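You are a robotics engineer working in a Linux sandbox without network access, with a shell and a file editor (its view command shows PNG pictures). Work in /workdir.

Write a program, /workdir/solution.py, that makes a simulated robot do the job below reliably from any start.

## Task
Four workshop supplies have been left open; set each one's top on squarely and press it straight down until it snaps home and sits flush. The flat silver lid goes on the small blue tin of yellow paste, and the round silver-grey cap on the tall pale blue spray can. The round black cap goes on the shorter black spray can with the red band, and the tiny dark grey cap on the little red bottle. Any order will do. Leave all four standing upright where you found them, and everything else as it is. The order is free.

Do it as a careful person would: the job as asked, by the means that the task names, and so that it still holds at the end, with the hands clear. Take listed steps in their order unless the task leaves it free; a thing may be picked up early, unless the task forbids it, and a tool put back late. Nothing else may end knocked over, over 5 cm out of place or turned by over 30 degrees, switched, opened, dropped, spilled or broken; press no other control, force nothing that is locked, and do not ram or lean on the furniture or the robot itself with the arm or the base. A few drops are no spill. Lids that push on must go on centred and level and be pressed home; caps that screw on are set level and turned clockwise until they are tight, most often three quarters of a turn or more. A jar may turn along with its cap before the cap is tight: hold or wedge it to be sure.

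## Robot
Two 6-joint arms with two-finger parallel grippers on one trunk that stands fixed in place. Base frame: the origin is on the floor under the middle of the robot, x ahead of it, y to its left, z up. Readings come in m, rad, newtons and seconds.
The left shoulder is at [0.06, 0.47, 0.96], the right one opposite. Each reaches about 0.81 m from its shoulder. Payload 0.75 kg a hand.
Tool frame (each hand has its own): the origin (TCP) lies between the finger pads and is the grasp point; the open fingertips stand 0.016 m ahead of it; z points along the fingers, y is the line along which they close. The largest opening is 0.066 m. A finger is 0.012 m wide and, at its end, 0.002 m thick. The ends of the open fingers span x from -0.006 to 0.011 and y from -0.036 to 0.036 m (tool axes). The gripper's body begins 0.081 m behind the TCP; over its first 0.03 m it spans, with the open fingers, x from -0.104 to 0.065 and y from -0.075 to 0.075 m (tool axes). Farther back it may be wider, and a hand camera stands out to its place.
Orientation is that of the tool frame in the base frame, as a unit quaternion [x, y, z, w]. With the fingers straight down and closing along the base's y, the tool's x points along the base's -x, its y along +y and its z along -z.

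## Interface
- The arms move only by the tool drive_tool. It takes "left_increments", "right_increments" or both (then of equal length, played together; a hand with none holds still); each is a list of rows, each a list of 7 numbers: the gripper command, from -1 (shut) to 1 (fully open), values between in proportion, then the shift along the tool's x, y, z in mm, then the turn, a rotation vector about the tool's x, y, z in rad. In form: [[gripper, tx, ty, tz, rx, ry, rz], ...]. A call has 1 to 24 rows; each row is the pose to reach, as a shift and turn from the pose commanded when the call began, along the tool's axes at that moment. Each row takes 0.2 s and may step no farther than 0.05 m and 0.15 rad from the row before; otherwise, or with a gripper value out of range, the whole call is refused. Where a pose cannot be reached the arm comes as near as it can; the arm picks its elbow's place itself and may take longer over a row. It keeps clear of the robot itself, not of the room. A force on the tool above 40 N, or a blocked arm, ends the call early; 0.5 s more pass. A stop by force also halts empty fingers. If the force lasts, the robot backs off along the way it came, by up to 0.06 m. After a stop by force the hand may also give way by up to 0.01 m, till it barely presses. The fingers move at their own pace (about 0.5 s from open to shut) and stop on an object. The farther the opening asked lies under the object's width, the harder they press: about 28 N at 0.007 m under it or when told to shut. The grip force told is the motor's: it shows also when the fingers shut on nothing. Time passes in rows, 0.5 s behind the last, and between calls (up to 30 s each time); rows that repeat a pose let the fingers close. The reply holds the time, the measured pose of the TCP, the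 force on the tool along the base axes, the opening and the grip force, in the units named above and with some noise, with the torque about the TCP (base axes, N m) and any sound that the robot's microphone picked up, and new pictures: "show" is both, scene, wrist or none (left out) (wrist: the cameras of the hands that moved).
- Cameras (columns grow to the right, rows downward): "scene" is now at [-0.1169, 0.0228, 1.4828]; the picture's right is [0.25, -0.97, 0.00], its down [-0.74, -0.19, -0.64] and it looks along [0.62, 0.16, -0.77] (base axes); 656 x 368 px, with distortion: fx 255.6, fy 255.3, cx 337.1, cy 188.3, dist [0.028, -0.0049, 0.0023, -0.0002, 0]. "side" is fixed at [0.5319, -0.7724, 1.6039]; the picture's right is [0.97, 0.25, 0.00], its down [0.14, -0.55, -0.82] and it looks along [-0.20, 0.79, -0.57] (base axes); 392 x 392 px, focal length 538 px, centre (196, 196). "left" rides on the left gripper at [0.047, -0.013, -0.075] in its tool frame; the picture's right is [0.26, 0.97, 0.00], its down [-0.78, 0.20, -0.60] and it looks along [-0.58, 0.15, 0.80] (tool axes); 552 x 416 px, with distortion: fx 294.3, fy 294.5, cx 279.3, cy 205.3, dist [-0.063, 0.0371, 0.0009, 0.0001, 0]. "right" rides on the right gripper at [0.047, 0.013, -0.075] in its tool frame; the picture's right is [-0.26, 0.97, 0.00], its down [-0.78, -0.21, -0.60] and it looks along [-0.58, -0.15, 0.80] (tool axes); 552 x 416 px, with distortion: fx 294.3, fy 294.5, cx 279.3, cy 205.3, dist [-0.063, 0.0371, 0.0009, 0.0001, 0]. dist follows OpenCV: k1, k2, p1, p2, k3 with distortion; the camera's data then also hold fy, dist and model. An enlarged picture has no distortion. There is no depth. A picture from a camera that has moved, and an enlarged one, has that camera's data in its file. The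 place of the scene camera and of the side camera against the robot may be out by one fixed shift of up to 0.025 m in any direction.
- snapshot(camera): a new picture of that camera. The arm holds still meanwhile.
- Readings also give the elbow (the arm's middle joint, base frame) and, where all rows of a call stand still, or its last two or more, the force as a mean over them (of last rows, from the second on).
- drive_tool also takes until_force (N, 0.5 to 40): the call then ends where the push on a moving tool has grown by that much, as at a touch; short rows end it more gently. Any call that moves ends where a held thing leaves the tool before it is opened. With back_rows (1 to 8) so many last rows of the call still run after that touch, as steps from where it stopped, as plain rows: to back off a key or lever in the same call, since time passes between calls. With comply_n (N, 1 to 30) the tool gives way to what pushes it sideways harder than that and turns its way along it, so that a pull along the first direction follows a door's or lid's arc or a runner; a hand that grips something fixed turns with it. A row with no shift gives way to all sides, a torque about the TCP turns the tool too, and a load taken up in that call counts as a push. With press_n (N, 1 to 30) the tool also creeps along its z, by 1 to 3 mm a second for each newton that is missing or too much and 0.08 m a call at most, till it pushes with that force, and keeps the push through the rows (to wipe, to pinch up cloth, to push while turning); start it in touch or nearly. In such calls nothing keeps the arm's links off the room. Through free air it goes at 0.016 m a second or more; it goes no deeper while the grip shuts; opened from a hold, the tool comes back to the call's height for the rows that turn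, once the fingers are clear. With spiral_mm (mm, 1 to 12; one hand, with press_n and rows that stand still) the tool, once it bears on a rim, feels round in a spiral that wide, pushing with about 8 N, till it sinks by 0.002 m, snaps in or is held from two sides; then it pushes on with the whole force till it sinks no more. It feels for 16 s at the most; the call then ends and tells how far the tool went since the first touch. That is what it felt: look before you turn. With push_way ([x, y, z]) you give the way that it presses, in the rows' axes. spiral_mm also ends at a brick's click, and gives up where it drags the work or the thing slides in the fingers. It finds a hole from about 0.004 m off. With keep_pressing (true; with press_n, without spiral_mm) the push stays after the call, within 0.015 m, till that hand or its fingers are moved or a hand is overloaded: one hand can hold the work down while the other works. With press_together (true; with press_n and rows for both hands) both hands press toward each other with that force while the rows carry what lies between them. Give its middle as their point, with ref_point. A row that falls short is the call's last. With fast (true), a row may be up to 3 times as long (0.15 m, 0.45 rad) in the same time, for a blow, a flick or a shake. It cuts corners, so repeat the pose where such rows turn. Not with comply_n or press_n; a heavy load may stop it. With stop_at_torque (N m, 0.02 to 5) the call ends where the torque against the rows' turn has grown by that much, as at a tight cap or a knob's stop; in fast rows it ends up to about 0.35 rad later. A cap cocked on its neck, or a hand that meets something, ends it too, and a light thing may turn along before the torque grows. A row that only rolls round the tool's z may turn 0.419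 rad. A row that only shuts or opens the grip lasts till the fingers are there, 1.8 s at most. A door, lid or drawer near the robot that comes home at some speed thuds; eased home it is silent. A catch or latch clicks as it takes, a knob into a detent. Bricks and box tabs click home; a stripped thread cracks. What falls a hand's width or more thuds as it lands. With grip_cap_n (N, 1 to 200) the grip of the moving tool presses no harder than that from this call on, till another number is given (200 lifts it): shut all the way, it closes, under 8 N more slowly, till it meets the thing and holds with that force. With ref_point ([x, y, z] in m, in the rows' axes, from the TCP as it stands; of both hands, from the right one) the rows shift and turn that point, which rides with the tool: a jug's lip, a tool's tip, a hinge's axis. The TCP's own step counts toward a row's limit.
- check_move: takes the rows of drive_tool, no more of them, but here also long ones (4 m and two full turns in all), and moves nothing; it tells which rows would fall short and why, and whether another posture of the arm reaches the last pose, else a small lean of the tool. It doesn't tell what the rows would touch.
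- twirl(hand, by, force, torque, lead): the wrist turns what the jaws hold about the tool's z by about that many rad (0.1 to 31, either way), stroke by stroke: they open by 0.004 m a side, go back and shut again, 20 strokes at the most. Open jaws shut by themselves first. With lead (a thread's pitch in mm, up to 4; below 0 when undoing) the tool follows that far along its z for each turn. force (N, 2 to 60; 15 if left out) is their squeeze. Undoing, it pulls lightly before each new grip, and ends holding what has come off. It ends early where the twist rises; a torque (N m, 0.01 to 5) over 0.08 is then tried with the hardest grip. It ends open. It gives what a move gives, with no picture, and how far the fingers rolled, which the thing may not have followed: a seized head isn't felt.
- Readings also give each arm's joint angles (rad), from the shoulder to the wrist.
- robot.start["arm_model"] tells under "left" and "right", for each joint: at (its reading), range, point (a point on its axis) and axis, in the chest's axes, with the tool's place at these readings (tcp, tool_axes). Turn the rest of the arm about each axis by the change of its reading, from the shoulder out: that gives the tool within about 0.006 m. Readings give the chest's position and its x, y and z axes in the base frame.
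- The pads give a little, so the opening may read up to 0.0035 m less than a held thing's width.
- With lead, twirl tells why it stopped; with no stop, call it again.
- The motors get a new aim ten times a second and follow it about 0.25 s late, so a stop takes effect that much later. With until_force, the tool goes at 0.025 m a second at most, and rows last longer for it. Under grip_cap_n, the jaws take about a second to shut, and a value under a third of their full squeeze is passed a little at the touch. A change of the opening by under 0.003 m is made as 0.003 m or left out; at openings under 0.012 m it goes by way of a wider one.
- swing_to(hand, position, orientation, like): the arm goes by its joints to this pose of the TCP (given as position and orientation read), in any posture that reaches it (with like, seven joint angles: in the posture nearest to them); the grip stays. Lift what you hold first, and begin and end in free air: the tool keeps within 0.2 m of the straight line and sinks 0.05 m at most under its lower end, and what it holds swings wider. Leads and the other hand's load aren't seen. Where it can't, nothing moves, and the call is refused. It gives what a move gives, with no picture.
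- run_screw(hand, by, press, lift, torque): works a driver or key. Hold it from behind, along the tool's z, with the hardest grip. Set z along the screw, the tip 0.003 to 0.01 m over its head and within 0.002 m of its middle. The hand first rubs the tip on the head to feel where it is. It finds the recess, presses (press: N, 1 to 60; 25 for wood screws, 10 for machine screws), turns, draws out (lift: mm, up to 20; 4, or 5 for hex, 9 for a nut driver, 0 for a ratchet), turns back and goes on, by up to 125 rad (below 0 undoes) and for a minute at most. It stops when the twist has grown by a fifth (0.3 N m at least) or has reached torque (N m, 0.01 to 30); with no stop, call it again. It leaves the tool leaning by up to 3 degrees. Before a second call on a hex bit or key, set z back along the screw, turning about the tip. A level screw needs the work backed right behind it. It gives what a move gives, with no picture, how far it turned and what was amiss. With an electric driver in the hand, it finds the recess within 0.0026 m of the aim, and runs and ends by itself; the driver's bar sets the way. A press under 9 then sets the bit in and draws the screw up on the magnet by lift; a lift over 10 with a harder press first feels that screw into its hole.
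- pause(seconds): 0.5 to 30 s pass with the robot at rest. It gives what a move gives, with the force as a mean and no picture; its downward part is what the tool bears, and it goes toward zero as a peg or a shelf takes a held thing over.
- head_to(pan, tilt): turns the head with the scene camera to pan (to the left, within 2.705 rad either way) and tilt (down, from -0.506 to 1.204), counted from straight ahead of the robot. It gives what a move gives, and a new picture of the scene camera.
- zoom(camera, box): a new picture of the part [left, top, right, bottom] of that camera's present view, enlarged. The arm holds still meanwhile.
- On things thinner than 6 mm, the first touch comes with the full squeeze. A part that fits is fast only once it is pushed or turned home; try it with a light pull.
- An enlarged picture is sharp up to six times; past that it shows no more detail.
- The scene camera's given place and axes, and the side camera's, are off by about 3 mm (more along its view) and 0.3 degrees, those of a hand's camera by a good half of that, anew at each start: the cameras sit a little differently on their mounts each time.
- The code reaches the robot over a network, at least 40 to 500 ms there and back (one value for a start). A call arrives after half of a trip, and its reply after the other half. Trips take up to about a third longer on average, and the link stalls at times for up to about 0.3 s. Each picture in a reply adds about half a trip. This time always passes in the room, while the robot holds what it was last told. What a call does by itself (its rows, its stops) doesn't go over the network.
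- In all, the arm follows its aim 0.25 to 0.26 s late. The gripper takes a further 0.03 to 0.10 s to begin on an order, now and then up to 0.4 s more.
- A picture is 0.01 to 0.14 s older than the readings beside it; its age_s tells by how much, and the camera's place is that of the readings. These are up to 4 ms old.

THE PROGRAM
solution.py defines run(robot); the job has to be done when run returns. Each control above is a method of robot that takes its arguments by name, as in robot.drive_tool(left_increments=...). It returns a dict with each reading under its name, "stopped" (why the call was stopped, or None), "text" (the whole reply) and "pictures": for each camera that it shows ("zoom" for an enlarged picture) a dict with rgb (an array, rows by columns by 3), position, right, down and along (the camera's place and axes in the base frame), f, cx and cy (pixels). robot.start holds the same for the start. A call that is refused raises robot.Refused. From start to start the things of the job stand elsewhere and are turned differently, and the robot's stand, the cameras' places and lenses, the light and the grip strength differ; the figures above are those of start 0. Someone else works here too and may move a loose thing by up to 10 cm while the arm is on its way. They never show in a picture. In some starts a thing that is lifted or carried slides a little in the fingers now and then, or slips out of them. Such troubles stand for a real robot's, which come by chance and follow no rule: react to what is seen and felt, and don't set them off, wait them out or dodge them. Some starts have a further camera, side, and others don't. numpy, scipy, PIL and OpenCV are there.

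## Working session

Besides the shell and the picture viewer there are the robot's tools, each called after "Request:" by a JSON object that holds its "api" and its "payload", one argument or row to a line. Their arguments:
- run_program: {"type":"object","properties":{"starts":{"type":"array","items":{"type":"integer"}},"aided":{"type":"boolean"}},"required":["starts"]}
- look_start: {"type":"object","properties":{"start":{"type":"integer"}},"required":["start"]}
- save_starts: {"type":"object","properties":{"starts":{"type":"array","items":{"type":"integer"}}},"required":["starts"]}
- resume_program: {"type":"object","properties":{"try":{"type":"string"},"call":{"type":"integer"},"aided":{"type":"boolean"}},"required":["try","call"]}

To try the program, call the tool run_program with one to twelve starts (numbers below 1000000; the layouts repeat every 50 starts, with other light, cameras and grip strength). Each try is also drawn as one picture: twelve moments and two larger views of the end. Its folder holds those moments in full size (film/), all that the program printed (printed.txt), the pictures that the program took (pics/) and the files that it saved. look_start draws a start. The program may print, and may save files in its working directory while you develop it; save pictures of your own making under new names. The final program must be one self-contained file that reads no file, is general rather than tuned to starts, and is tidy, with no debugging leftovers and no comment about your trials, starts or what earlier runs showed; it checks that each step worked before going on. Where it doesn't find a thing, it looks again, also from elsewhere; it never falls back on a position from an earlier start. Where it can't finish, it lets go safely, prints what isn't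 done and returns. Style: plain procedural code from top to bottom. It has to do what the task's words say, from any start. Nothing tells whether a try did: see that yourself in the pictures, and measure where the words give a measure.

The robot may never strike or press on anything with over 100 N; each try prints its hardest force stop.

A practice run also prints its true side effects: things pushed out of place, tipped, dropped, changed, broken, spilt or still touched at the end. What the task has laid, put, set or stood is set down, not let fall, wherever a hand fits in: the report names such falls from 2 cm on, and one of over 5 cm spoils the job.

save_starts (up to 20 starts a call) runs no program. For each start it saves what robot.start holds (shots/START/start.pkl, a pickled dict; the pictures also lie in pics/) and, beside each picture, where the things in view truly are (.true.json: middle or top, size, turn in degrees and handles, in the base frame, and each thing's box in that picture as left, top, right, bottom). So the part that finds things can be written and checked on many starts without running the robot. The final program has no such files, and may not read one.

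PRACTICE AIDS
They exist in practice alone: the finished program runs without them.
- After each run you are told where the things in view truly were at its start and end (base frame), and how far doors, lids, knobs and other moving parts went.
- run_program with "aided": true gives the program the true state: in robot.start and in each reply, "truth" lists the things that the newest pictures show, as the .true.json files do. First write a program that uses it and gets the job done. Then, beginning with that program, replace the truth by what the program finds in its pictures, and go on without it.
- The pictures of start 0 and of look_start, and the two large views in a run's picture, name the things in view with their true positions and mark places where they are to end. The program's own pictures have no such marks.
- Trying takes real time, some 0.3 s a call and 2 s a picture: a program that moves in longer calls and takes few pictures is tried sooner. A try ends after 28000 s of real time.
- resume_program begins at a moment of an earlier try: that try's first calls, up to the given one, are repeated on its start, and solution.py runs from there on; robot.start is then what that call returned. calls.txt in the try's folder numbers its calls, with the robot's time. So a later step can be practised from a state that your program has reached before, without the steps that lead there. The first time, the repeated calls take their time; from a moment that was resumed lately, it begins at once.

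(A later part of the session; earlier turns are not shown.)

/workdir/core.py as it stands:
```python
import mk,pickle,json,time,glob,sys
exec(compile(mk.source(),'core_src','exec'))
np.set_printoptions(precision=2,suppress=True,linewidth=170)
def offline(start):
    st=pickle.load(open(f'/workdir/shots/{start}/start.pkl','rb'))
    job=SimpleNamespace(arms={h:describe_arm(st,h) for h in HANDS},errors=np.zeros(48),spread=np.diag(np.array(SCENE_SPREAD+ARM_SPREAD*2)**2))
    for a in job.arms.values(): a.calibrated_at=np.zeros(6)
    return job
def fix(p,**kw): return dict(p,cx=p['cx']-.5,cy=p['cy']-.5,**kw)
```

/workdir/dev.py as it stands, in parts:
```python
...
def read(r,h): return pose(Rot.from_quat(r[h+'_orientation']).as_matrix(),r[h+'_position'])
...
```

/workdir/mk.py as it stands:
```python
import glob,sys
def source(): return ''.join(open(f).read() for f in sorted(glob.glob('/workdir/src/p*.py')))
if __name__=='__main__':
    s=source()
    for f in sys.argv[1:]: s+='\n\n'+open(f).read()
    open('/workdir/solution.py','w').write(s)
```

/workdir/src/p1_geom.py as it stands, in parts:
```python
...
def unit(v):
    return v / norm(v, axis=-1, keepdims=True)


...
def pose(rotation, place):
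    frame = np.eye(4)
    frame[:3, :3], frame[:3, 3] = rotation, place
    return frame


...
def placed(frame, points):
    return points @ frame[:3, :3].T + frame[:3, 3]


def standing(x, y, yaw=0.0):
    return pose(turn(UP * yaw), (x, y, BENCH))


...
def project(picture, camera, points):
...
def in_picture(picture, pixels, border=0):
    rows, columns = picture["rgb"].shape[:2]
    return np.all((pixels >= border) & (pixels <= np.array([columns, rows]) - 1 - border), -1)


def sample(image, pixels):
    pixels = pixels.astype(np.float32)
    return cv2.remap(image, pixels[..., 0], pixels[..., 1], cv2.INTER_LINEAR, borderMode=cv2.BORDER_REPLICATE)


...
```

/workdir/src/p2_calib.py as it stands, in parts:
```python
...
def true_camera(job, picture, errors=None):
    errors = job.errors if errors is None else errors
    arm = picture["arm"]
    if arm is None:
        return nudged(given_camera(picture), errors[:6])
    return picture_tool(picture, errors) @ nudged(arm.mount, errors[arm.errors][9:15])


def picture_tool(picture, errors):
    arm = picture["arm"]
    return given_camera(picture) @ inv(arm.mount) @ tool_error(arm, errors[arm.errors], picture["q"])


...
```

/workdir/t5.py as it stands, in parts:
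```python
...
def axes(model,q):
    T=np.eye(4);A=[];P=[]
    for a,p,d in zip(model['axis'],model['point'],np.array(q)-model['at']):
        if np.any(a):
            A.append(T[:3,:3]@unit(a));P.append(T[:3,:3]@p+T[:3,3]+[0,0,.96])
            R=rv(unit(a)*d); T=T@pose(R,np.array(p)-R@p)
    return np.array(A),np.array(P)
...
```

```bash
cd /workdir; cat solution.py dev.py t10.py t11.py tab.py; cat shots/0/pics/000_scene.true.json | head -150; ls runs/010_start6 runs/010_start6/pics | head -60
```

```text
import sys; sys.path.insert(0,'/workdir')
from dev import *
def run(robot):
    L=Arm(robot,'left'); R=Arm(robot,'right')
    L.go(pose(toolR(0,0),[0.28,0.47,1.2])); R.go(pose(toolR(0,0),[0.28,-0.47,1.2]))
    r=robot.head_to(pan=0.0,tilt=0.75); p=r['pictures']['scene']
    maps=[p]; h,w=p['rgb'].shape[:2]; k=1400/p['f']
    for v in (0.09,-0.16):
        for u in (-0.66,-0.22,0.22,0.66):
            X=p['position']+p['along']+u*p['right']+v*p['down']
            maps.append(zoom(robot,'scene',p,X,k))
    th={t['name']:np.array(t['centre']) for t in r['truth']}
    out=[]
    def shot(A,tag,zs=()):
        A.go(A.cmd,hold=2,show='wrist'); pic=A.r['pictures'][A.h]
        out.append(dict(h=A.h,tag=tag,T=A.T,q=A.q,gap=A.r[A.h+'_finger_gap'],pic=pic,zooms=[(n,zoom(robot,A.h,pic,X,k)) for n,X,k in zs]))
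    Z=th['zinc spray can']; G=th['glue activator can']; B=th['threadlock bottle']; Tn=th['flux tin']
    lid=np.array([0.4,-0.082,0.9]); sc=lid+[0,.12,.02]; bc=lid+[0,.24,.02]; tc=lid+[0,.35,.007]
    def at(A,head,pitch,P,roll=0): A.go(pose(toolR(head,pitch)@rv([roll,0,0]),P),step=0.025)
    at(R,0.9,0.0,[0.42,-0.3,1.12]); shot(R,'c')
    at(R,-0.6,0.3,[0.5,-0.25,1.1],0.3); shot(R,'c')
    at(R,0.3,-0.3,[0.45,-0.2,1.05],-0.3); shot(R,'c')
    at(R,-0.87,0,Tn+[0,0,0.07]); shot(R,'tin',[('tin',Tn,2.5)])
    at(R,0.6,0.4,Tn+[-.03,-.03,0.05]); shot(R,'tin',[('tin',Tn,2.5)])
    at(R,1.57,0,lid+[0,0,0.07]); shot(R,'lid',[('lid',lid,2.5)])
    at(R,0.8,0.5,lid+[-.02,-.03,0.06]); shot(R,'lid',[('lid',lid,2.5)])
    at(R,1.2,0.6,sc+[-.02,-.04,0.05]); shot(R,'sc',[('sc',sc,2.5)])
    for g in (0.5,0,-0.5):
        R.g=g; R.go(R.cmd,hold=3); shot(R,'fingers')
    R.g=1
    at(R,1.0,0.6,[0.35,-0.1,1.15]); shot(R,'c')
    at(R,0.9,0.95,Z+[-.03,-.04,0.16]); shot(R,'zinc',[('zinc',Z+[0,0,.08],2)])
    at(R,0.9,0.6,Z+[-.06,-.08,0.17]); shot(R,'zinc',[('zinc',Z+[0,0,.08],2.5)])
    at(R,0,0,[0.28,-0.47,1.2])
    at(L,-0.9,0.0,[0.42,0.35,1.15]); shot(L,'c')
    at(L,0.6,0.3,[0.5,0.4,1.12],0.3); shot(L,'c')
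    at(L,-0.3,-0.3,[0.42,0.38,1.06],-0.3); shot(L,'c')
    at(L,-0.9,0.3,[0.38,0.3,1.0]); shot(L,'bottle',[('bottle',B,4),('tc',tc,6)])
    at(L,-1.3,0.6,[0.39,0.30,0.98]); shot(L,'bottle',[('bottle',B,4),('tc',tc,6),('bc',bc,3)])
    at(L,-0.5,0.6,[0.34,0.19,1.0]); shot(L,'bc',[('bc',bc,3),('bottle',B,4)])
    at(L,-0.4,0.6,[0.36,0.3,1.13]); shot(L,'c')
    at(L,-0.4,0.9,G+[-.04,.02,0.13]); shot(L,'glue',[('glue',G+[0,0,.07],2)])
    at(L,-0.4,0.3,G+[-.04,.02,0.16]); shot(L,'glue',[('glue',G+[0,0,.07],3)])
    at(L,0,0,[0.28,0.47,1.2])
    at(L,0,1.3,[0.3,0.47,1.45])
    for g in (1,0.5,0,-0.5):
        L.g=g; L.go(L.cmd,hold=3); shot(L,'fingers')
    pickle.dump(dict(maps=maps,truth=r['truth'],out=out),open('cal.pkl','wb'))
import numpy as np, pickle, cv2, json
from scipy.spatial.transform import Rotation as Rot
np.set_printoptions(precision=4,suppress=True,linewidth=170)
def unit(v): v=np.asarray(v,float); return v/np.linalg.norm(v,axis=-1,keepdims=True)
def rv(v): return Rot.from_rotvec(v).as_matrix()
def lg(R): return Rot.from_matrix(R).as_rotvec()
def pose(R,p):
    T=np.eye(4);T[:3,:3]=R;T[:3,3]=p;return T
inv=np.linalg.inv
def read(r,h): return pose(Rot.from_quat(r[h+'_orientation']).as_matrix(),r[h+'_position'])
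def toolR(head,pitch,flip=False):
    "fingers lean by pitch toward heading"
    R=rv([0,0,head])@rv([0,-pitch,0])@np.diag([-1.,1,-1])
    return R@np.diag([-1.,-1,1]) if flip else R
def fk(model,q,chest=(0,0,0.96)):
    T=np.eye(4)
    for a,p,d in zip(model['axis'],model['point'],np.array(q)-model['at']):
        if np.any(a):
            R=rv(unit(a)*d); T=T@pose(R,np.array(p)-R@p)
    T=T@pose(np.array(model['tool_axes']).T,model['tcp'])
    T[:3,3]+=chest
    return T
class Arm:
    def __init__(s,robot,h,r=None):
        s.robot=robot;s.h=h;s.r=r or robot.start;s.cmd=read(s.r,h);s.g=1.0;s.log=[]
    def rows(s,Ts,**kw):
        for i in range(0,len(Ts),24):
            rows=[]
            for T in Ts[i:i+24]:
                D=inv(s.cmd)@T
                rows.append([float(s.g)]+[float(x) for x in D[:3,3]*1000]+[float(x) for x in lg(D[:3,:3])])
            s.r=s.robot.drive_tool(**{s.h+'_increments':rows},**kw)
            s.cmd=Ts[i:i+24][-1].copy()
            if s.r['stopped']:
                print('STOP',s.r['stopped']); s.cmd=s.T; break
        return s.r
    def go(s,T,step=0.03,turn=0.1,hold=0,**kw):
        A=s.cmd; w=lg(A[:3,:3].T@T[:3,:3]); d=T[:3,3]-A[:3,3]
        n=int(max(1,np.ceil(np.linalg.norm(d)/step),np.ceil(np.linalg.norm(w)/turn)))
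        return s.rows([pose(A[:3,:3]@rv(w*k/n),A[:3,3]+d*k/n) for k in range(1,n+1)]+[T]*hold,**kw)
    @property
    def T(s): return read(s.r,s.h)
    @property
    def q(s): return np.array(s.r[s.h+'_joint angles'])
    @property
    def F(s): return np.array(s.r[s.h+'_force'])
    def err(s,T): return (T[:3,3]-s.T[:3,3])*1000, np.degrees(lg(T[:3,:3]@s.T[:3,:3].T))
    def settle(s,T,n=3,gain=1.0,verbose=False):
        for i in range(n):
            C=pose(rv(gain*lg(T[:3,:3]@s.T[:3,:3].T))@s.cmd[:3,:3], s.cmd[:3,3]+gain*(T[:3,3]-s.T[:3,3]))
            s.go(C,hold=1)
            if verbose: print('  settle',*s.err(T),s.F)
def camT(p): return pose(np.array([p['right'],p['down'],p['along']]).T,p['position'])
def proj(p,X,T=None):
    T=camT(p) if T is None else T
    c=(np.asarray(X,float)-T[:3,3])@T[:3,:3]
    x=c[...,0]/c[...,2];y=c[...,1]/c[...,2]
    if 'dist' in p:
        k1,k2,p1,p2,k3=p['dist'];r2=x*x+y*y;g=1+r2*(k1+r2*(k2+r2*k3))
        x,y=x*g+2*p1*x*y+p2*(r2+2*x*x),y*g+p1*(r2+2*y*y)+2*p2*x*y
    return np.stack([p['cx']+p['f']*x,p['cy']+p.get('fy',p['f'])*y],-1)
def zoom(robot,cam,p,X,k):
    h,w=p['rgb'].shape[:2];u,v=proj(p,X);a=w/k/2;b=h/k/2
    u=np.clip(u,a,w-a);v=np.clip(v,b,h-b)
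    return robot.zoom(camera=cam,box=[int(round(x)) for x in (u-a,v-b,u+a,v+b)])['pictures']['zoom']
def loadpic(f):
    p=json.load(open(f[:-4]+'.json')); p={k:(np.array(v) if isinstance(v,list) else v) for k,v in p.items()}
    p['rgb']=cv2.imread(f)[:,:,::-1].copy(); return p
L1,L2,L3,BEND=0.30594,0.3,0.1997,0.1974
SH={'left':np.array([0.06,0.47,0.96]),'right':np.array([0.06,-0.47,0.96])}
def Ry(a): return rv([0,a,0])
def Rz(a): return rv([0,0,a])
def chain(h,q):
    R0=Rz(q[0]);S=SH[h];E=S+L1*(R0@Ry(q[1]+BEND))[:,2];Rf=R0@Ry(q[1]+q[2]);W=E+L2*Rf[:,2];R4=Rf@Rz(q[3]);R=R4@Ry(q[4])@Rz(q[5])
    P=W+L3*R[:,2]
    A=np.array([[0,0,1],R0[:,1],R0[:,1],Rf[:,2],R4[:,1],R[:,2]]);O=np.array([S,S,E,W,W,W])
    return pose(R,P),np.vstack([np.cross(A,P-O).T,A.T])
def FK(h,q): return chain(h,q)[0]
def IK(h,T,sg=1):
    W=T[:3,3]-L3*T[:3,2]-SH[h];q0=np.arctan2(W[1],W[0]);r=np.hypot(W[0],W[1]);d=np.linalg.norm(W)
    e=np.arccos(np.clip((d*d-L1*L1-L2*L2)/(2*L1*L2),-1,1));a1=np.arctan2(r,W[2])-np.arctan2(L2*np.sin(e),L1+L2*np.cos(e))
    M=(Rz(q0)@Ry(a1+e)).T@T[:3,:3]
    return np.array([q0,a1-BEND,e+BEND,np.arctan2(sg*M[1,2],sg*M[0,2]),sg*np.arccos(np.clip(M[2,2],-1,1)),np.arctan2(sg*M[2,1],-sg*M[2,0])])
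from core import *
job,views=pickle.load(open('job6.pkl','rb'))
def reg(p,z):
    w=sample(p['rgb'].astype(np.float32).mean(2),project(p,given_camera(p),sight_lines(z)@given_camera(z)[:3,:3].T+p['position']))
    k=z['f']/p['f']; g=cv2.GaussianBlur(z['rgb'].astype(np.float32).mean(2),(0,0),k*.7)
    M=np.eye(2,3,dtype=np.float32); cv2.findTransformECC(w,g,M,cv2.MOTION_TRANSLATION)
    return k,M[:,2],M[:,2]/(k-1)
D=pickle.load(open('cal6.pkl','rb'))
for z in D['maps'][1:4]: print(*reg(D['maps'][0],z))
for tag,p,e,zs in views[3:20:2]:
    for n,z in zs: print(n,*reg(p,z))
F=[p for tag,p,e,zs in views if tag=='fingers'][-4:]
print([p['gap'] for p in F])
ims=[]
for p in (F[0],F[2]):
    im=cv2.resize((255*(p['rgb']/255.)**.6).astype(np.uint8)[:,:,::-1],None,fx=1.8,fy=1.8,interpolation=cv2.INTER_CUBIC)
    for u in range(0,552,50): cv2.line(im,(int(u*1.8),0),(int(u*1.8),800),(0,160,0),1); cv2.putText(im,str(u),(int(u*1.8),12),0,.45,(0,0,255))
    for u in range(0,416,50): cv2.line(im,(0,int(u*1.8)),(1000,int(u*1.8)),(0,160,0),1); cv2.putText(im,str(u),(0,int(u*1.8)),0,.45,(0,0,255))
    ims.append(im)
cv2.imwrite('v/a.png',np.hstack(ims))
from core import *
job,views=pickle.load(open('job6.pkl','rb'))
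p=[p for tag,p,e,zs in views if tag=='fingers'][-4]
arm=p['arm']; C=nudged(arm.mount,job.errors[arm.errors][9:15]); L=sight_lines(p)
def bp(u,v,y):
    d=C[:3,:3]@sample(L.astype(np.float32),np.array([[[u-.22,v-.22]]]))[0,0]; return (C[:3,3]+d*(y-C[1,3])/d[1])/MM
for u,v in [(192.5,118.8),(190.5,146),(77,376),(82,170),(170,160),(52,382)]: print(bp(u,v,-.033))
for u,v in [(375,164),(363.8,186),(404,414),(386,208),(500,257),(478,303)]: print(bp(u,v,.033))
for u,v in [(241.5,130.5),(237,156),(145,405),(184,192),(152,198),(119,293)]: print(bp(u,v,-.0164))
for u,v in [(333,153.5),(323.5,176),(352,414),(427,243),(470,247),(497,265),(507,300),(495,347)]: print(bp(u,v,.0164))
import json,glob,pickle,numpy as np
N=['flux tin lid','zinc spray can cap','glue activator can cap','threadlock cap','flux tin','zinc spray can','glue activator can','threadlock bottle']
for s in range(30):
    th={}
    for c in ['scene','side','left','right']:
        try: j=json.load(open(f'shots/{s}/pics/000_{c}.true.json'))
        except: continue
        for t in j['things']: th[t['name']]=t
    st=pickle.load(open(f'shots/{s}/start.pkl','rb'))
    print(s,len(st['pictures']),int(st['pictures']['scene']['f']),' '.join(('%4d,%4d'%(th[n]['centre'][0]*1000,th[n]['centre'][1]*1000) if n in th else '   -     ') for n in N), th['flux tin']['yaw'] if 'flux tin' in th else '')
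{"time_s": 0.0, "things": [{"name": "flux tin", "centre": [0.57, -0.15, 0.908], "size": [0.064, 0.04, 0.017], "yaw": -27.0, "tilt": 0, "foot_top_z": [0.9, 0.917], "box": [435, 144, 456, 162]}, {"name": "zinc spray can", "centre": [0.545, 0.05, 0.988], "size": [0.064, 0.064, 0.177], "yaw": -21.0, "tilt": 0, "foot_top_z": [0.9, 1.077], "box": [373, 99, 401, 156]}, {"name": "glue activator can", "centre": [0.497, 0.185, 0.972], "size": [0.05, 0.05, 0.144], "yaw": -1.0, "tilt": 0, "foot_top_z": [0.9, 1.044], "box": [331, 112, 348, 157]}, {"name": "threadlock bottle", "centre": [0.449, 0.407, 0.925], "size": [0.022, 0.016, 0.05], "yaw": -53.0, "tilt": 0, "foot_top_z": [0.9, 0.95], "box": [266, 138, 275, 152]}, {"name": "glue activator can button", "centre": [0.497, 0.185, 1.053], "handles": [[0.497, 0.185, 1.059]], "moves": "slides", "axis": [0.0, 0.0, -1.0], "now": -0.0, "shut_open": [0.0, 0.003], "box": [338, 109, 344, 115]}, {"name": "threadlock cap", "centre": [0.4, 0.278, 0.907], "size": [0.016, 0.016, 0.014], "yaw": -90.0, "tilt": 0, "foot_top_z": [0.9, 0.914], "box": [301, 163, 306, 169]}, {"name": "glue activator can cap", "centre": [0.4, 0.168, 0.919], "size": [0.046, 0.046, 0.038], "yaw": -90.0, "tilt": 0, "foot_top_z": [0.9, 0.938], "box": [330, 160, 345, 179]}, {"name": "zinc spray can button", "centre": [0.545, 0.05, 1.086], "handles": [[0.545, 0.05, 1.092]], "moves": "slides", "axis": [0.0, 0.0, -1.0], "now": -0.0, "shut_open": [0.0, 0.003], "box": [389, 96, 394, 103]}, {"name": "zinc spray can cap", "centre": [0.4, 0.048, 0.919], "size": [0.05, 0.05, 0.038], "yaw": -90.0, "tilt": 0, "foot_top_z": [0.9, 0.938], "box": [368, 167, 386, 188]}, {"name": "aluminium block", "centre": [0.66, -0.49, 0.915], "size": [0.12, 0.09, 0.03], "yaw": -90.0, "tilt": 0, "foot_top_z":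 [0.9, 0.93], "box": [531, 135, 588, 167]}]}runs/010_start6:
cal.pkl
calls.txt
film
film.png
pics
printed.txt
solution.py

runs/010_start6/pics:
000_left.json
000_left.png
000_right.json
000_right.png
000_scene.json
000_scene.png
000_side.json
000_side.png
003_scene.json
003_scene.png
004_zoom.json
004_zoom.png
005_zoom.json
005_zoom.png
006_zoom.json
006_zoom.png
007_zoom.json
007_zoom.png
008_zoom.json
008_zoom.png
009_zoom.json
009_zoom.png
010_zoom.json
010_zoom.png
011_zoom.json
011_zoom.png
013_right.json
013_right.png
016_right.json
016_right.png
019_right.json
019_right.png
022_right.json
022_right.png
023_zoom.json
023_zoom.png
026_right.json
026_right.png
027_zoom.json
027_zoom.png
029_right.json
029_right.png
031_zoom.json
031_zoom.png
033_right.json
033_right.png
034_zoom.json
034_zoom.png
037_right.json
037_right.png
```

View /workdir/start0/pics/000_scene.png

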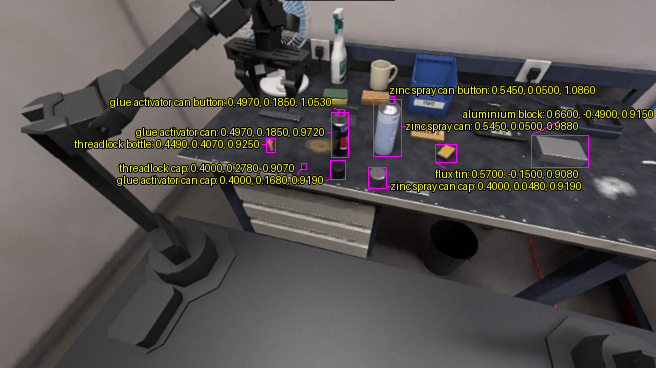

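View /workdir/v/a.png

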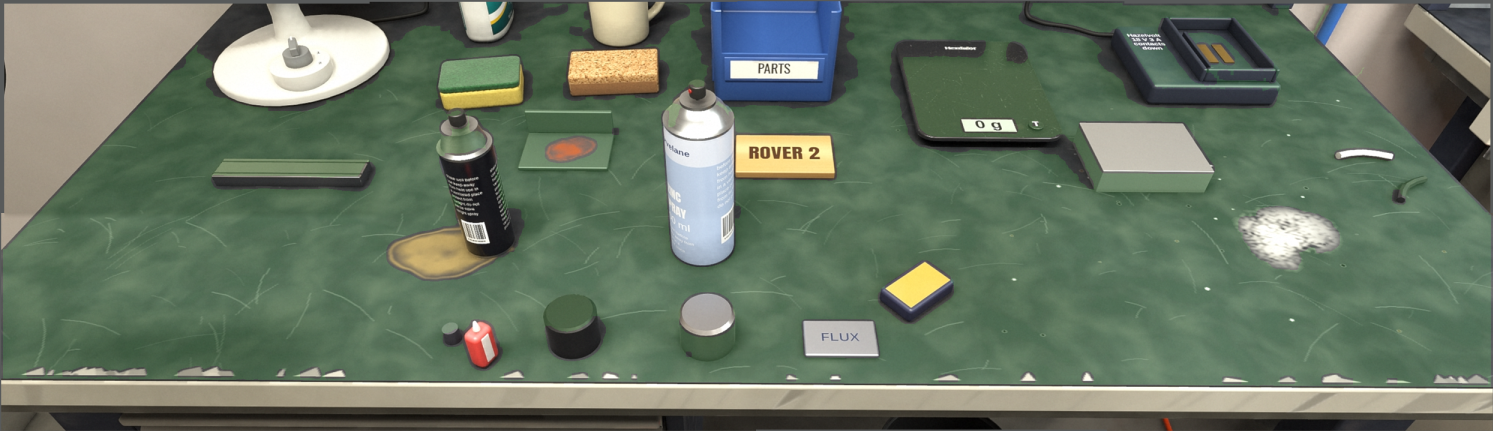

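```bash
cd /workdir; cat > t12.py <<'EOF'
from core import *
job,views=pickle.load(open('job6.pkl','rb'))
ims=[]
for i,(tag,p,e,zs) in enumerate(views):
    for j,(n,z) in enumerate(zs):
        im=z['rgb'][:,:,::-1].copy(); cv2.putText(im,f'{i}.{j} {n} f={z["f"]:.0f}',(4,16),0,.6,(0,255,255),1); ims.append(im)
print(len(ims))
while len(ims)%9: ims.append(ims[0]*0)
for k in range(len(ims)//9):
    cv2.imwrite(f'v/z{k}.png',np.vstack([np.hstack(ims[k*9+r*3:k*9+r*3+3]) for r in range(3)]))
EOF
python3 t12.py
```

```text
16
```

View /workdir/v/z0.png

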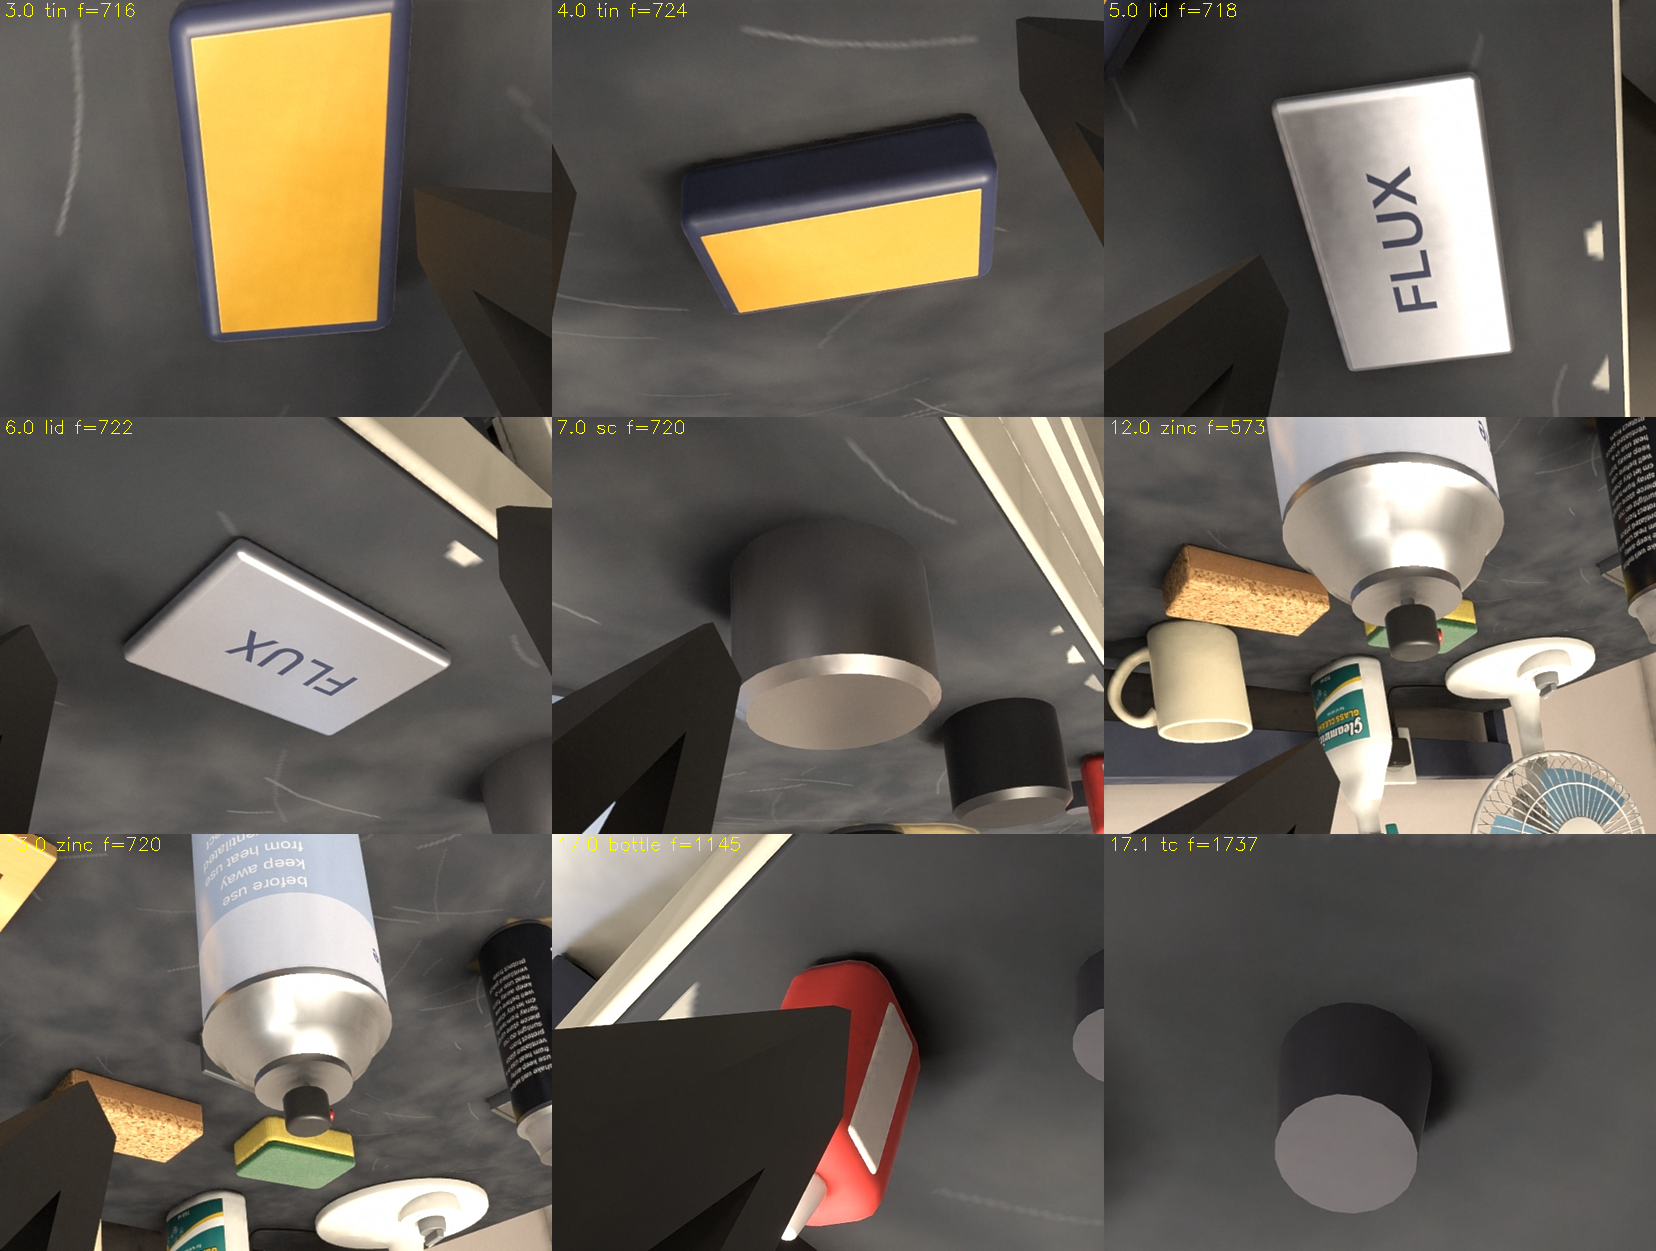

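View /workdir/v/z1.png

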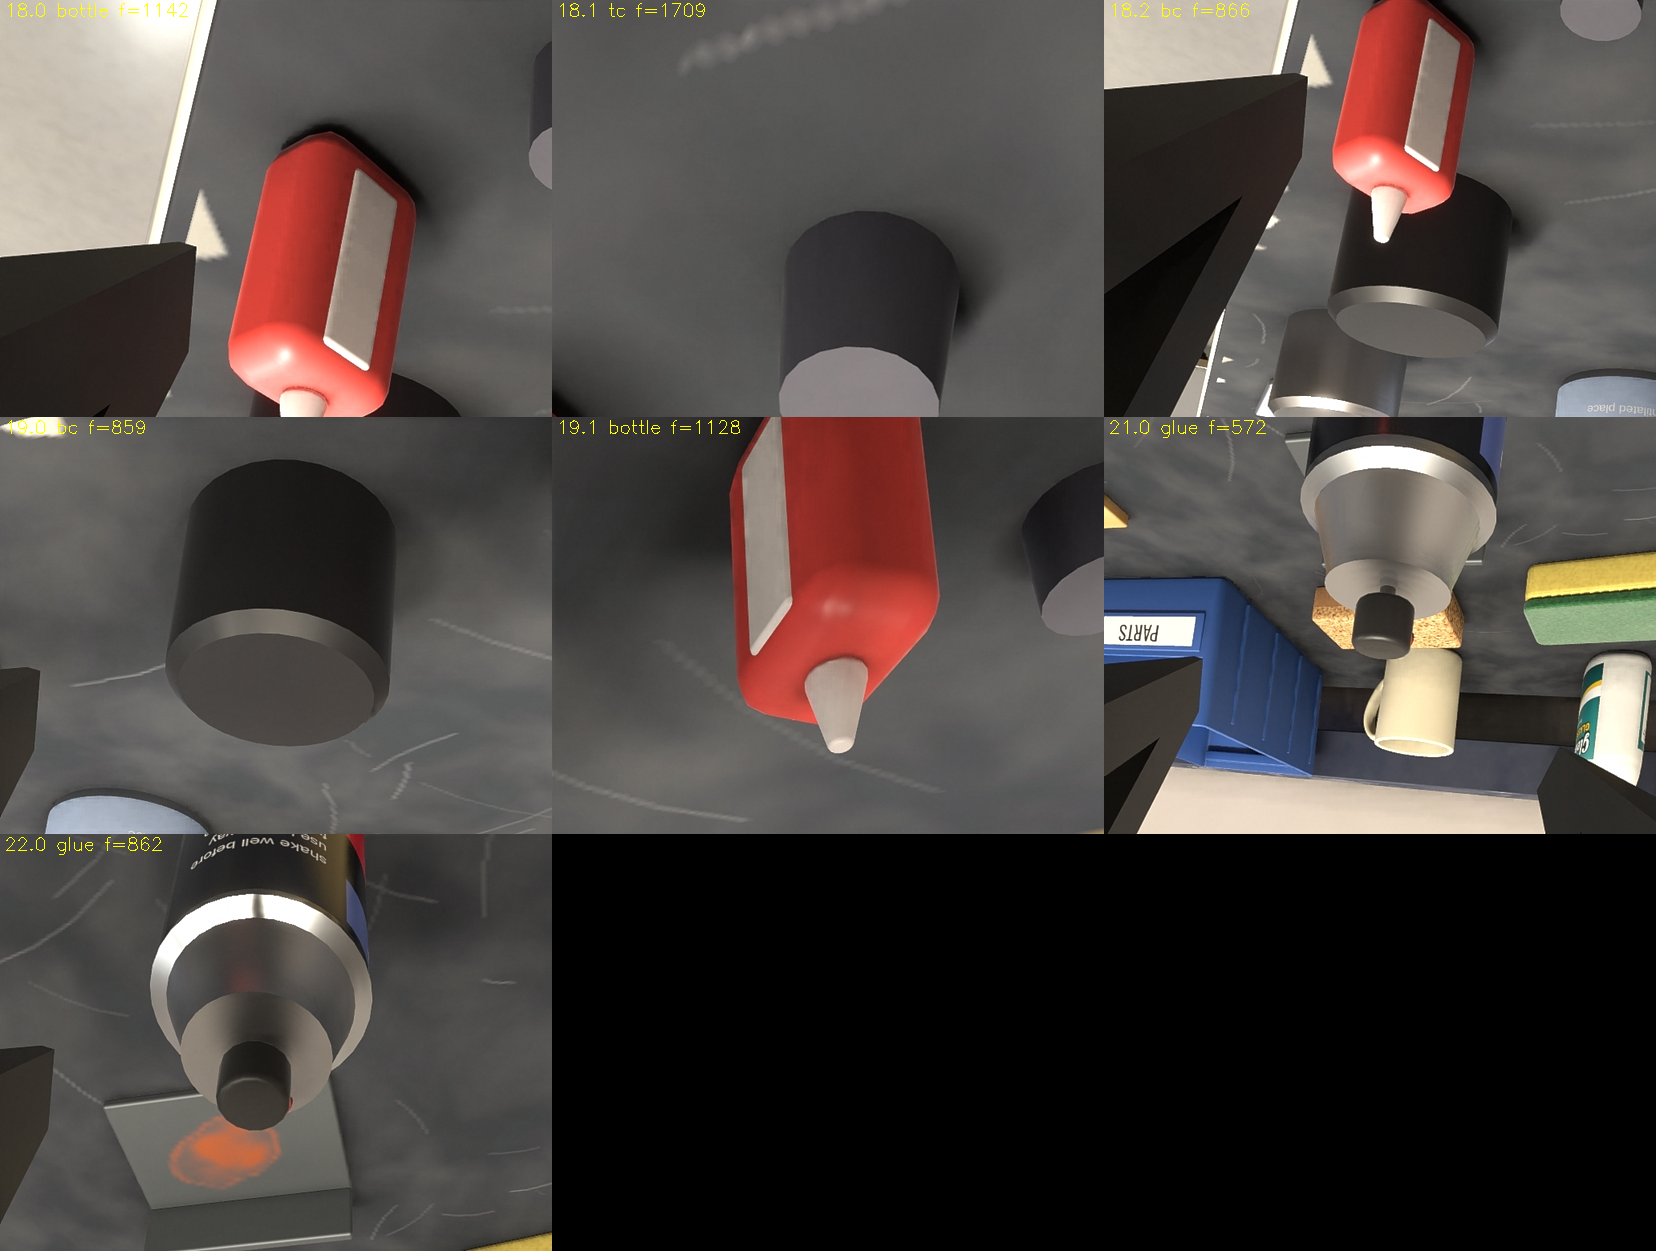

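```bash
cd /workdir; cat > src/p3_shapes.py <<'EOF'


# ---------------------------------------------------------------- the things' shapes

def ring(z, half_length, half_width, corner):
    angles = (np.arange(32) + 0.5) * np.pi / 16
    way = np.c_[np.cos(angles), np.sin(angles)]
    return np.c_[corner * way + np.sign(way) * (half_length - corner, half_width - corner), np.full(32, z)]


def solid(points):
    """A convex part from points in mm: its faces' planes, and its edges with the two faces beside each."""
    points = np.unique(np.round(points, 9), axis=0) * MM
    hull = ConvexHull(points)
    faces = np.c_[np.repeat(np.arange(hull.nsimplex), 3), hull.neighbors.ravel()]
    ends = hull.simplices[:, [[1, 2], [0, 2], [0, 1]]].reshape(-1, 2)
    flatness = np.prod(hull.equations[faces, :3], 1).sum(1)
    real = (faces[:, 0] < faces[:, 1]) & (flatness < 0.99999)
    return SimpleNamespace(points=points, planes=np.unique(np.round(hull.equations, 7), axis=0),
                           edges=points[ends[real]], sides=hull.equations[faces[real]], sharp=flatness[real] < 0.9)


def lathe(*profile):
    return solid(np.vstack([ring(z, radius, radius, radius) for radius, z in profile]))


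def rounded_box(length, width, low, high, radius):
    rings = []
    for angle in np.linspace(0, np.pi / 2, 7):
        corner, rise = radius * np.sin(angle), radius * (1 - np.cos(angle))
        rings += [ring(z, length / 2 - radius + corner, width / 2 - radius + corner, corner)
                  for z in (low + rise, high - rise)]
    return solid(np.vstack(rings))


def plate(length, width, low, high):
    return solid(np.vstack([ring(z, length / 2, width / 2, 0) for z in (low, high)]))


def finger(side):
    """A finger with a small margin, in tool axes with its pad at y = 0."""
    sections = ((16.5, -3, 9.5, 3), (5, -7, 13, 11), (-55, -26, 32, 27), (-70, -26, 28, 27))
    return solid(np.array([(x, side * y, z) for z, back, front, thick in sections
                           for x in (back, front) for y in (-0.8, thick)]))


FINGERS = {side: finger(side) for side in (-1, 1)}


def hidden(eye, points, part):
    """Which points the part hides from the eye, all in the part's own axes."""
    start = part.planes[:, :3] @ eye + part.planes[:, 3] + 0.2 * MM
    rate = (points - eye) @ part.planes[:, :3].T
    crossing = -start / np.where(rate == 0, 1e-12, rate)
    return np.where(rate < 0, crossing, 0).max(1) < np.minimum(np.where(rate >= 0, crossing, 1).min(1), 1)


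def outline(picture, camera, thing, frame, blockers, count):
    """About count points (in the thing's axes) on its visible edges, with their normals in the picture."""
    eye, edges = placed(inv(frame), camera[:3, 3]), []
    for part in thing.parts:
        facing = (part.sides @ np.r_[eye, 1] > 0).sum(1)
        edges.append(part.edges[(facing == 1) | (facing == 2) & part.sharp])
    edges = np.vstack(edges)
    reach = np.r_[0, np.cumsum(norm(np.cross(edges[:, 1] - edges[:, 0], unit(edges[:, 0] - eye)), axis=1))]
    index, share = np.divmod(np.interp((np.arange(count) + 0.5) / count * reach[-1], reach, np.arange(len(reach))), 1)
    first, last = edges[index.astype(int)].transpose(1, 0, 2)
    points = first + share[:, None] * (last - first)
    pixels = project(picture, camera, placed(frame, points))
    along = project(picture, camera, placed(frame, points + 1e-4 * unit(last - first))) - pixels
    seen = in_picture(picture, pixels, 4) & (norm(along, axis=1) > 0)
    for part, place in [(part, frame) for part in thing.parts] + blockers:
        if seen.any():
            seen[seen] = ~hidden(placed(inv(place), camera[:3, 3]), placed(inv(place) @ frame, points[seen]), part)
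    return points[seen], unit(along[seen][:, ::-1] * (1, -1))


# ---------------------------------------------------------------- fitting shapes to pictures

def edge_map(picture, blur=0):
    """Edges as vectors at twice their normal's angle; all clear edges count about alike."""
    maps = picture.setdefault("edges", {})
    if not maps:
        smooth = cv2.GaussianBlur(picture["rgb"].astype(np.float32), (0, 0), 1.1)
        dx, dy = cv2.Sobel(smooth, -1, 1, 0), cv2.Sobel(smooth, -1, 0, 1)
        energy = (dx * dx + dy * dy).sum(2)
        level = cv2.GaussianBlur(energy, (0, 0), 3) + 2 * np.median(energy[::4, ::4]) + 10
        maps[0] = np.dstack([(dx * dx - dy * dy).sum(2), 2 * (dx * dy).sum(2)]) / level[..., None]
    if blur not in maps:
        maps[blur] = cv2.GaussianBlur(maps[0], (0, 0), blur) * np.sqrt(1 + blur ** 2)
    return maps[blur]


def edge_strength(edges, pixels, normals):
    doubled = np.stack([normals[..., 0] ** 2 - normals[..., 1] ** 2, 2 * normals[..., 0] * normals[..., 1]], -1)
    return np.sum(sample(edges, pixels) * doubled, -1)


def nearest_edges(picture, pixels, normals, reach):
    """How far along each normal the likeliest edge lies (pixels), and how clear it is (0 to 1)."""
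    steps = np.arange(-np.ceil(2 * reach) - 1, np.ceil(2 * reach) + 2)
    profile = edge_strength(edge_map(picture), pixels[:, None] + steps[:, None] * normals[:, None], normals[:, None])
    before, here, after = profile[:, :-2], profile[:, 1:-1], profile[:, 2:]
    clear = np.clip(here / 1.5, 0, 1) * (here > before) * (here >= after)
    best = np.arange(len(pixels)), np.argmax(clear * np.exp(-0.5 * (steps[1:-1] / reach) ** 2), 1)
    rest = (after - before)[best] / np.maximum(2 * (2 * here - before - after)[best], 1e-6)
    return steps[1:-1][best[1]] + np.clip(rest, -0.5, 0.5), clear[best]
EOF
cat > shapes_dev.py <<'EOF'
# parametrised shapes for measuring
def build(name,p):
    if name=='tin': return [rounded_box(p['L'],p['W'],0,p['H'],p['r']),plate(p['l'],p['w'],p['H']-1,p['h'])]
    if name=='lid': return [rounded_box(p['L'],p['W'],0,p['H'],p['r'])]
    if name in('sc','bc'): return [lathe((p['R'],0),(p['R'],p['h']),(p['r'],p['H']))]
    if name=='tc': return [lathe((p['R'],0),(p['r'],p['H']))]
    if name=='bottle': return [rounded_box(p['L'],p['W'],0,p['h'],p['r']),lathe((p['R1'],p['h']),(p['R2'],p['H']))]
    if name=='zinc': return [lathe((p['R'],0),(p['R'],p['z1']),(p['r1'],p['z2'])),lathe((p['r2'],p['z2']),(p['r2'],p['z3'])),lathe((p['rb'],p['z4']),(p['rb'],p['z5']-1),(p['rb']-1,p['z5']))]
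    if name=='glue': return [lathe((p['R'],0),(p['R'],p['z1']),(p['r1'],p['z2'])),lathe((p['r1'],p['z2']),(p['r2'],p['z3'])),lathe((p['rb'],p['z4']),(p['rb'],p['z5']-1),(p['rb']-1,p['z5']))]
P=dict(tin=dict(L=64,W=40,H=16.5,r=3,l=56,w=32,h=17),lid=dict(L=66,W=42,H=5,r=2),sc=dict(R=25,h=35,r=22,H=38),bc=dict(R=23,h=35,r=20,H=38),tc=dict(R=8,r=6.3,H=14),
 bottle=dict(L=22,W=16,h=38,r=4,R1=3.5,R2=1.3,H=50),zinc=dict(R=32,z1=152,r1=17,z2=172,r2=16,z3=177,rb=7,z4=180,z5=192),glue=dict(R=25,z1=120,r1=21.5,z2=124,r2=15,z3=144,rb=7,z4=147,z5=159))
EOF
cat > t13.py <<'EOF'
from core import *
exec(open('shapes_dev.py').read())
job,views=pickle.load(open('job6.pkl','rb'))
tr={t['name']:t for t in pickle.load(open('cal6.pkl','rb'))['truth']}
def fr(n): return standing(*tr[n]['centre'][:2],tr[n]['yaw']*DEG)
F=dict(tin=fr('flux tin'),zinc=fr('zinc spray can'),glue=fr('glue activator can'),bottle=fr('threadlock bottle'),sc=fr('zinc spray can cap'),bc=fr('glue activator can cap'),tc=fr('threadlock cap'),lid=standing(.4,-.082,-np.pi/2))
def fingers(p,e):
    T=picture_tool(p,e); return [(FINGERS[s],T@pose(np.eye(3),(0,s*p['gap']/2,0))) for s in (-1,1)]
def draw(z,cam,things,bl=[]):
    im=cv2.resize((255*(z['rgb']/255.)**.7).astype(np.uint8)[:,:,::-1],None,fx=1.5,fy=1.5,interpolation=cv2.INTER_CUBIC)
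    for parts,f,col in things:
        pts,n=outline(z,cam,SimpleNamespace(parts=parts),f,bl if col!=(255,0,255) else [],400)
        for u,v in project(z,cam,placed(f,pts)): cv2.circle(im,(int((u+.5)*1.5*16-8),int((v+.5)*1.5*16-8)),12,col,-1,cv2.LINE_AA,4)
    return im
if __name__=='__main__':
  ims=[]
  for i,(tag,p,e,zs) in enumerate(views):
    for j,(n,z) in enumerate(zs):
        cam=true_camera(job,z,e); bl=fingers(z,e)
        ims.append(draw(z,cam,[(build(n,P[n]),F[n],(0,255,0))]+[([a],b,(255,0,255)) for a,b in bl],bl))
  for k in range(4): cv2.imwrite(f'v/z{k}.png',np.vstack([np.hstack(ims[k*4+r*2:k*4+r*2+2]) for r in range(2)]))
EOF
python3 t13.py
```

```text
Traceback (most recent call last):
  File "/workdir/t13.py", line 6, in <module>
    F=dict(tin=fr('flux tin'),zinc=fr('zinc spray can'),glue=fr('glue activator can'),bottle=fr('threadlock bottle'),sc=fr('zinc spray can cap'),bc=fr('glue activator can cap'),tc=fr('threadlock cap'),lid=standing(.4,-.082,-np.pi/2))
                                                                                                                        ~~^^^^^^^^^^^^^^^^^^^^^^
  File "/workdir/t13.py", line 5, in fr
    def fr(n): return standing(*tr[n]['centre'][:2],tr[n]['yaw']*DEG)
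                                ~~^^^
KeyError: 'zinc spray can cap'
```

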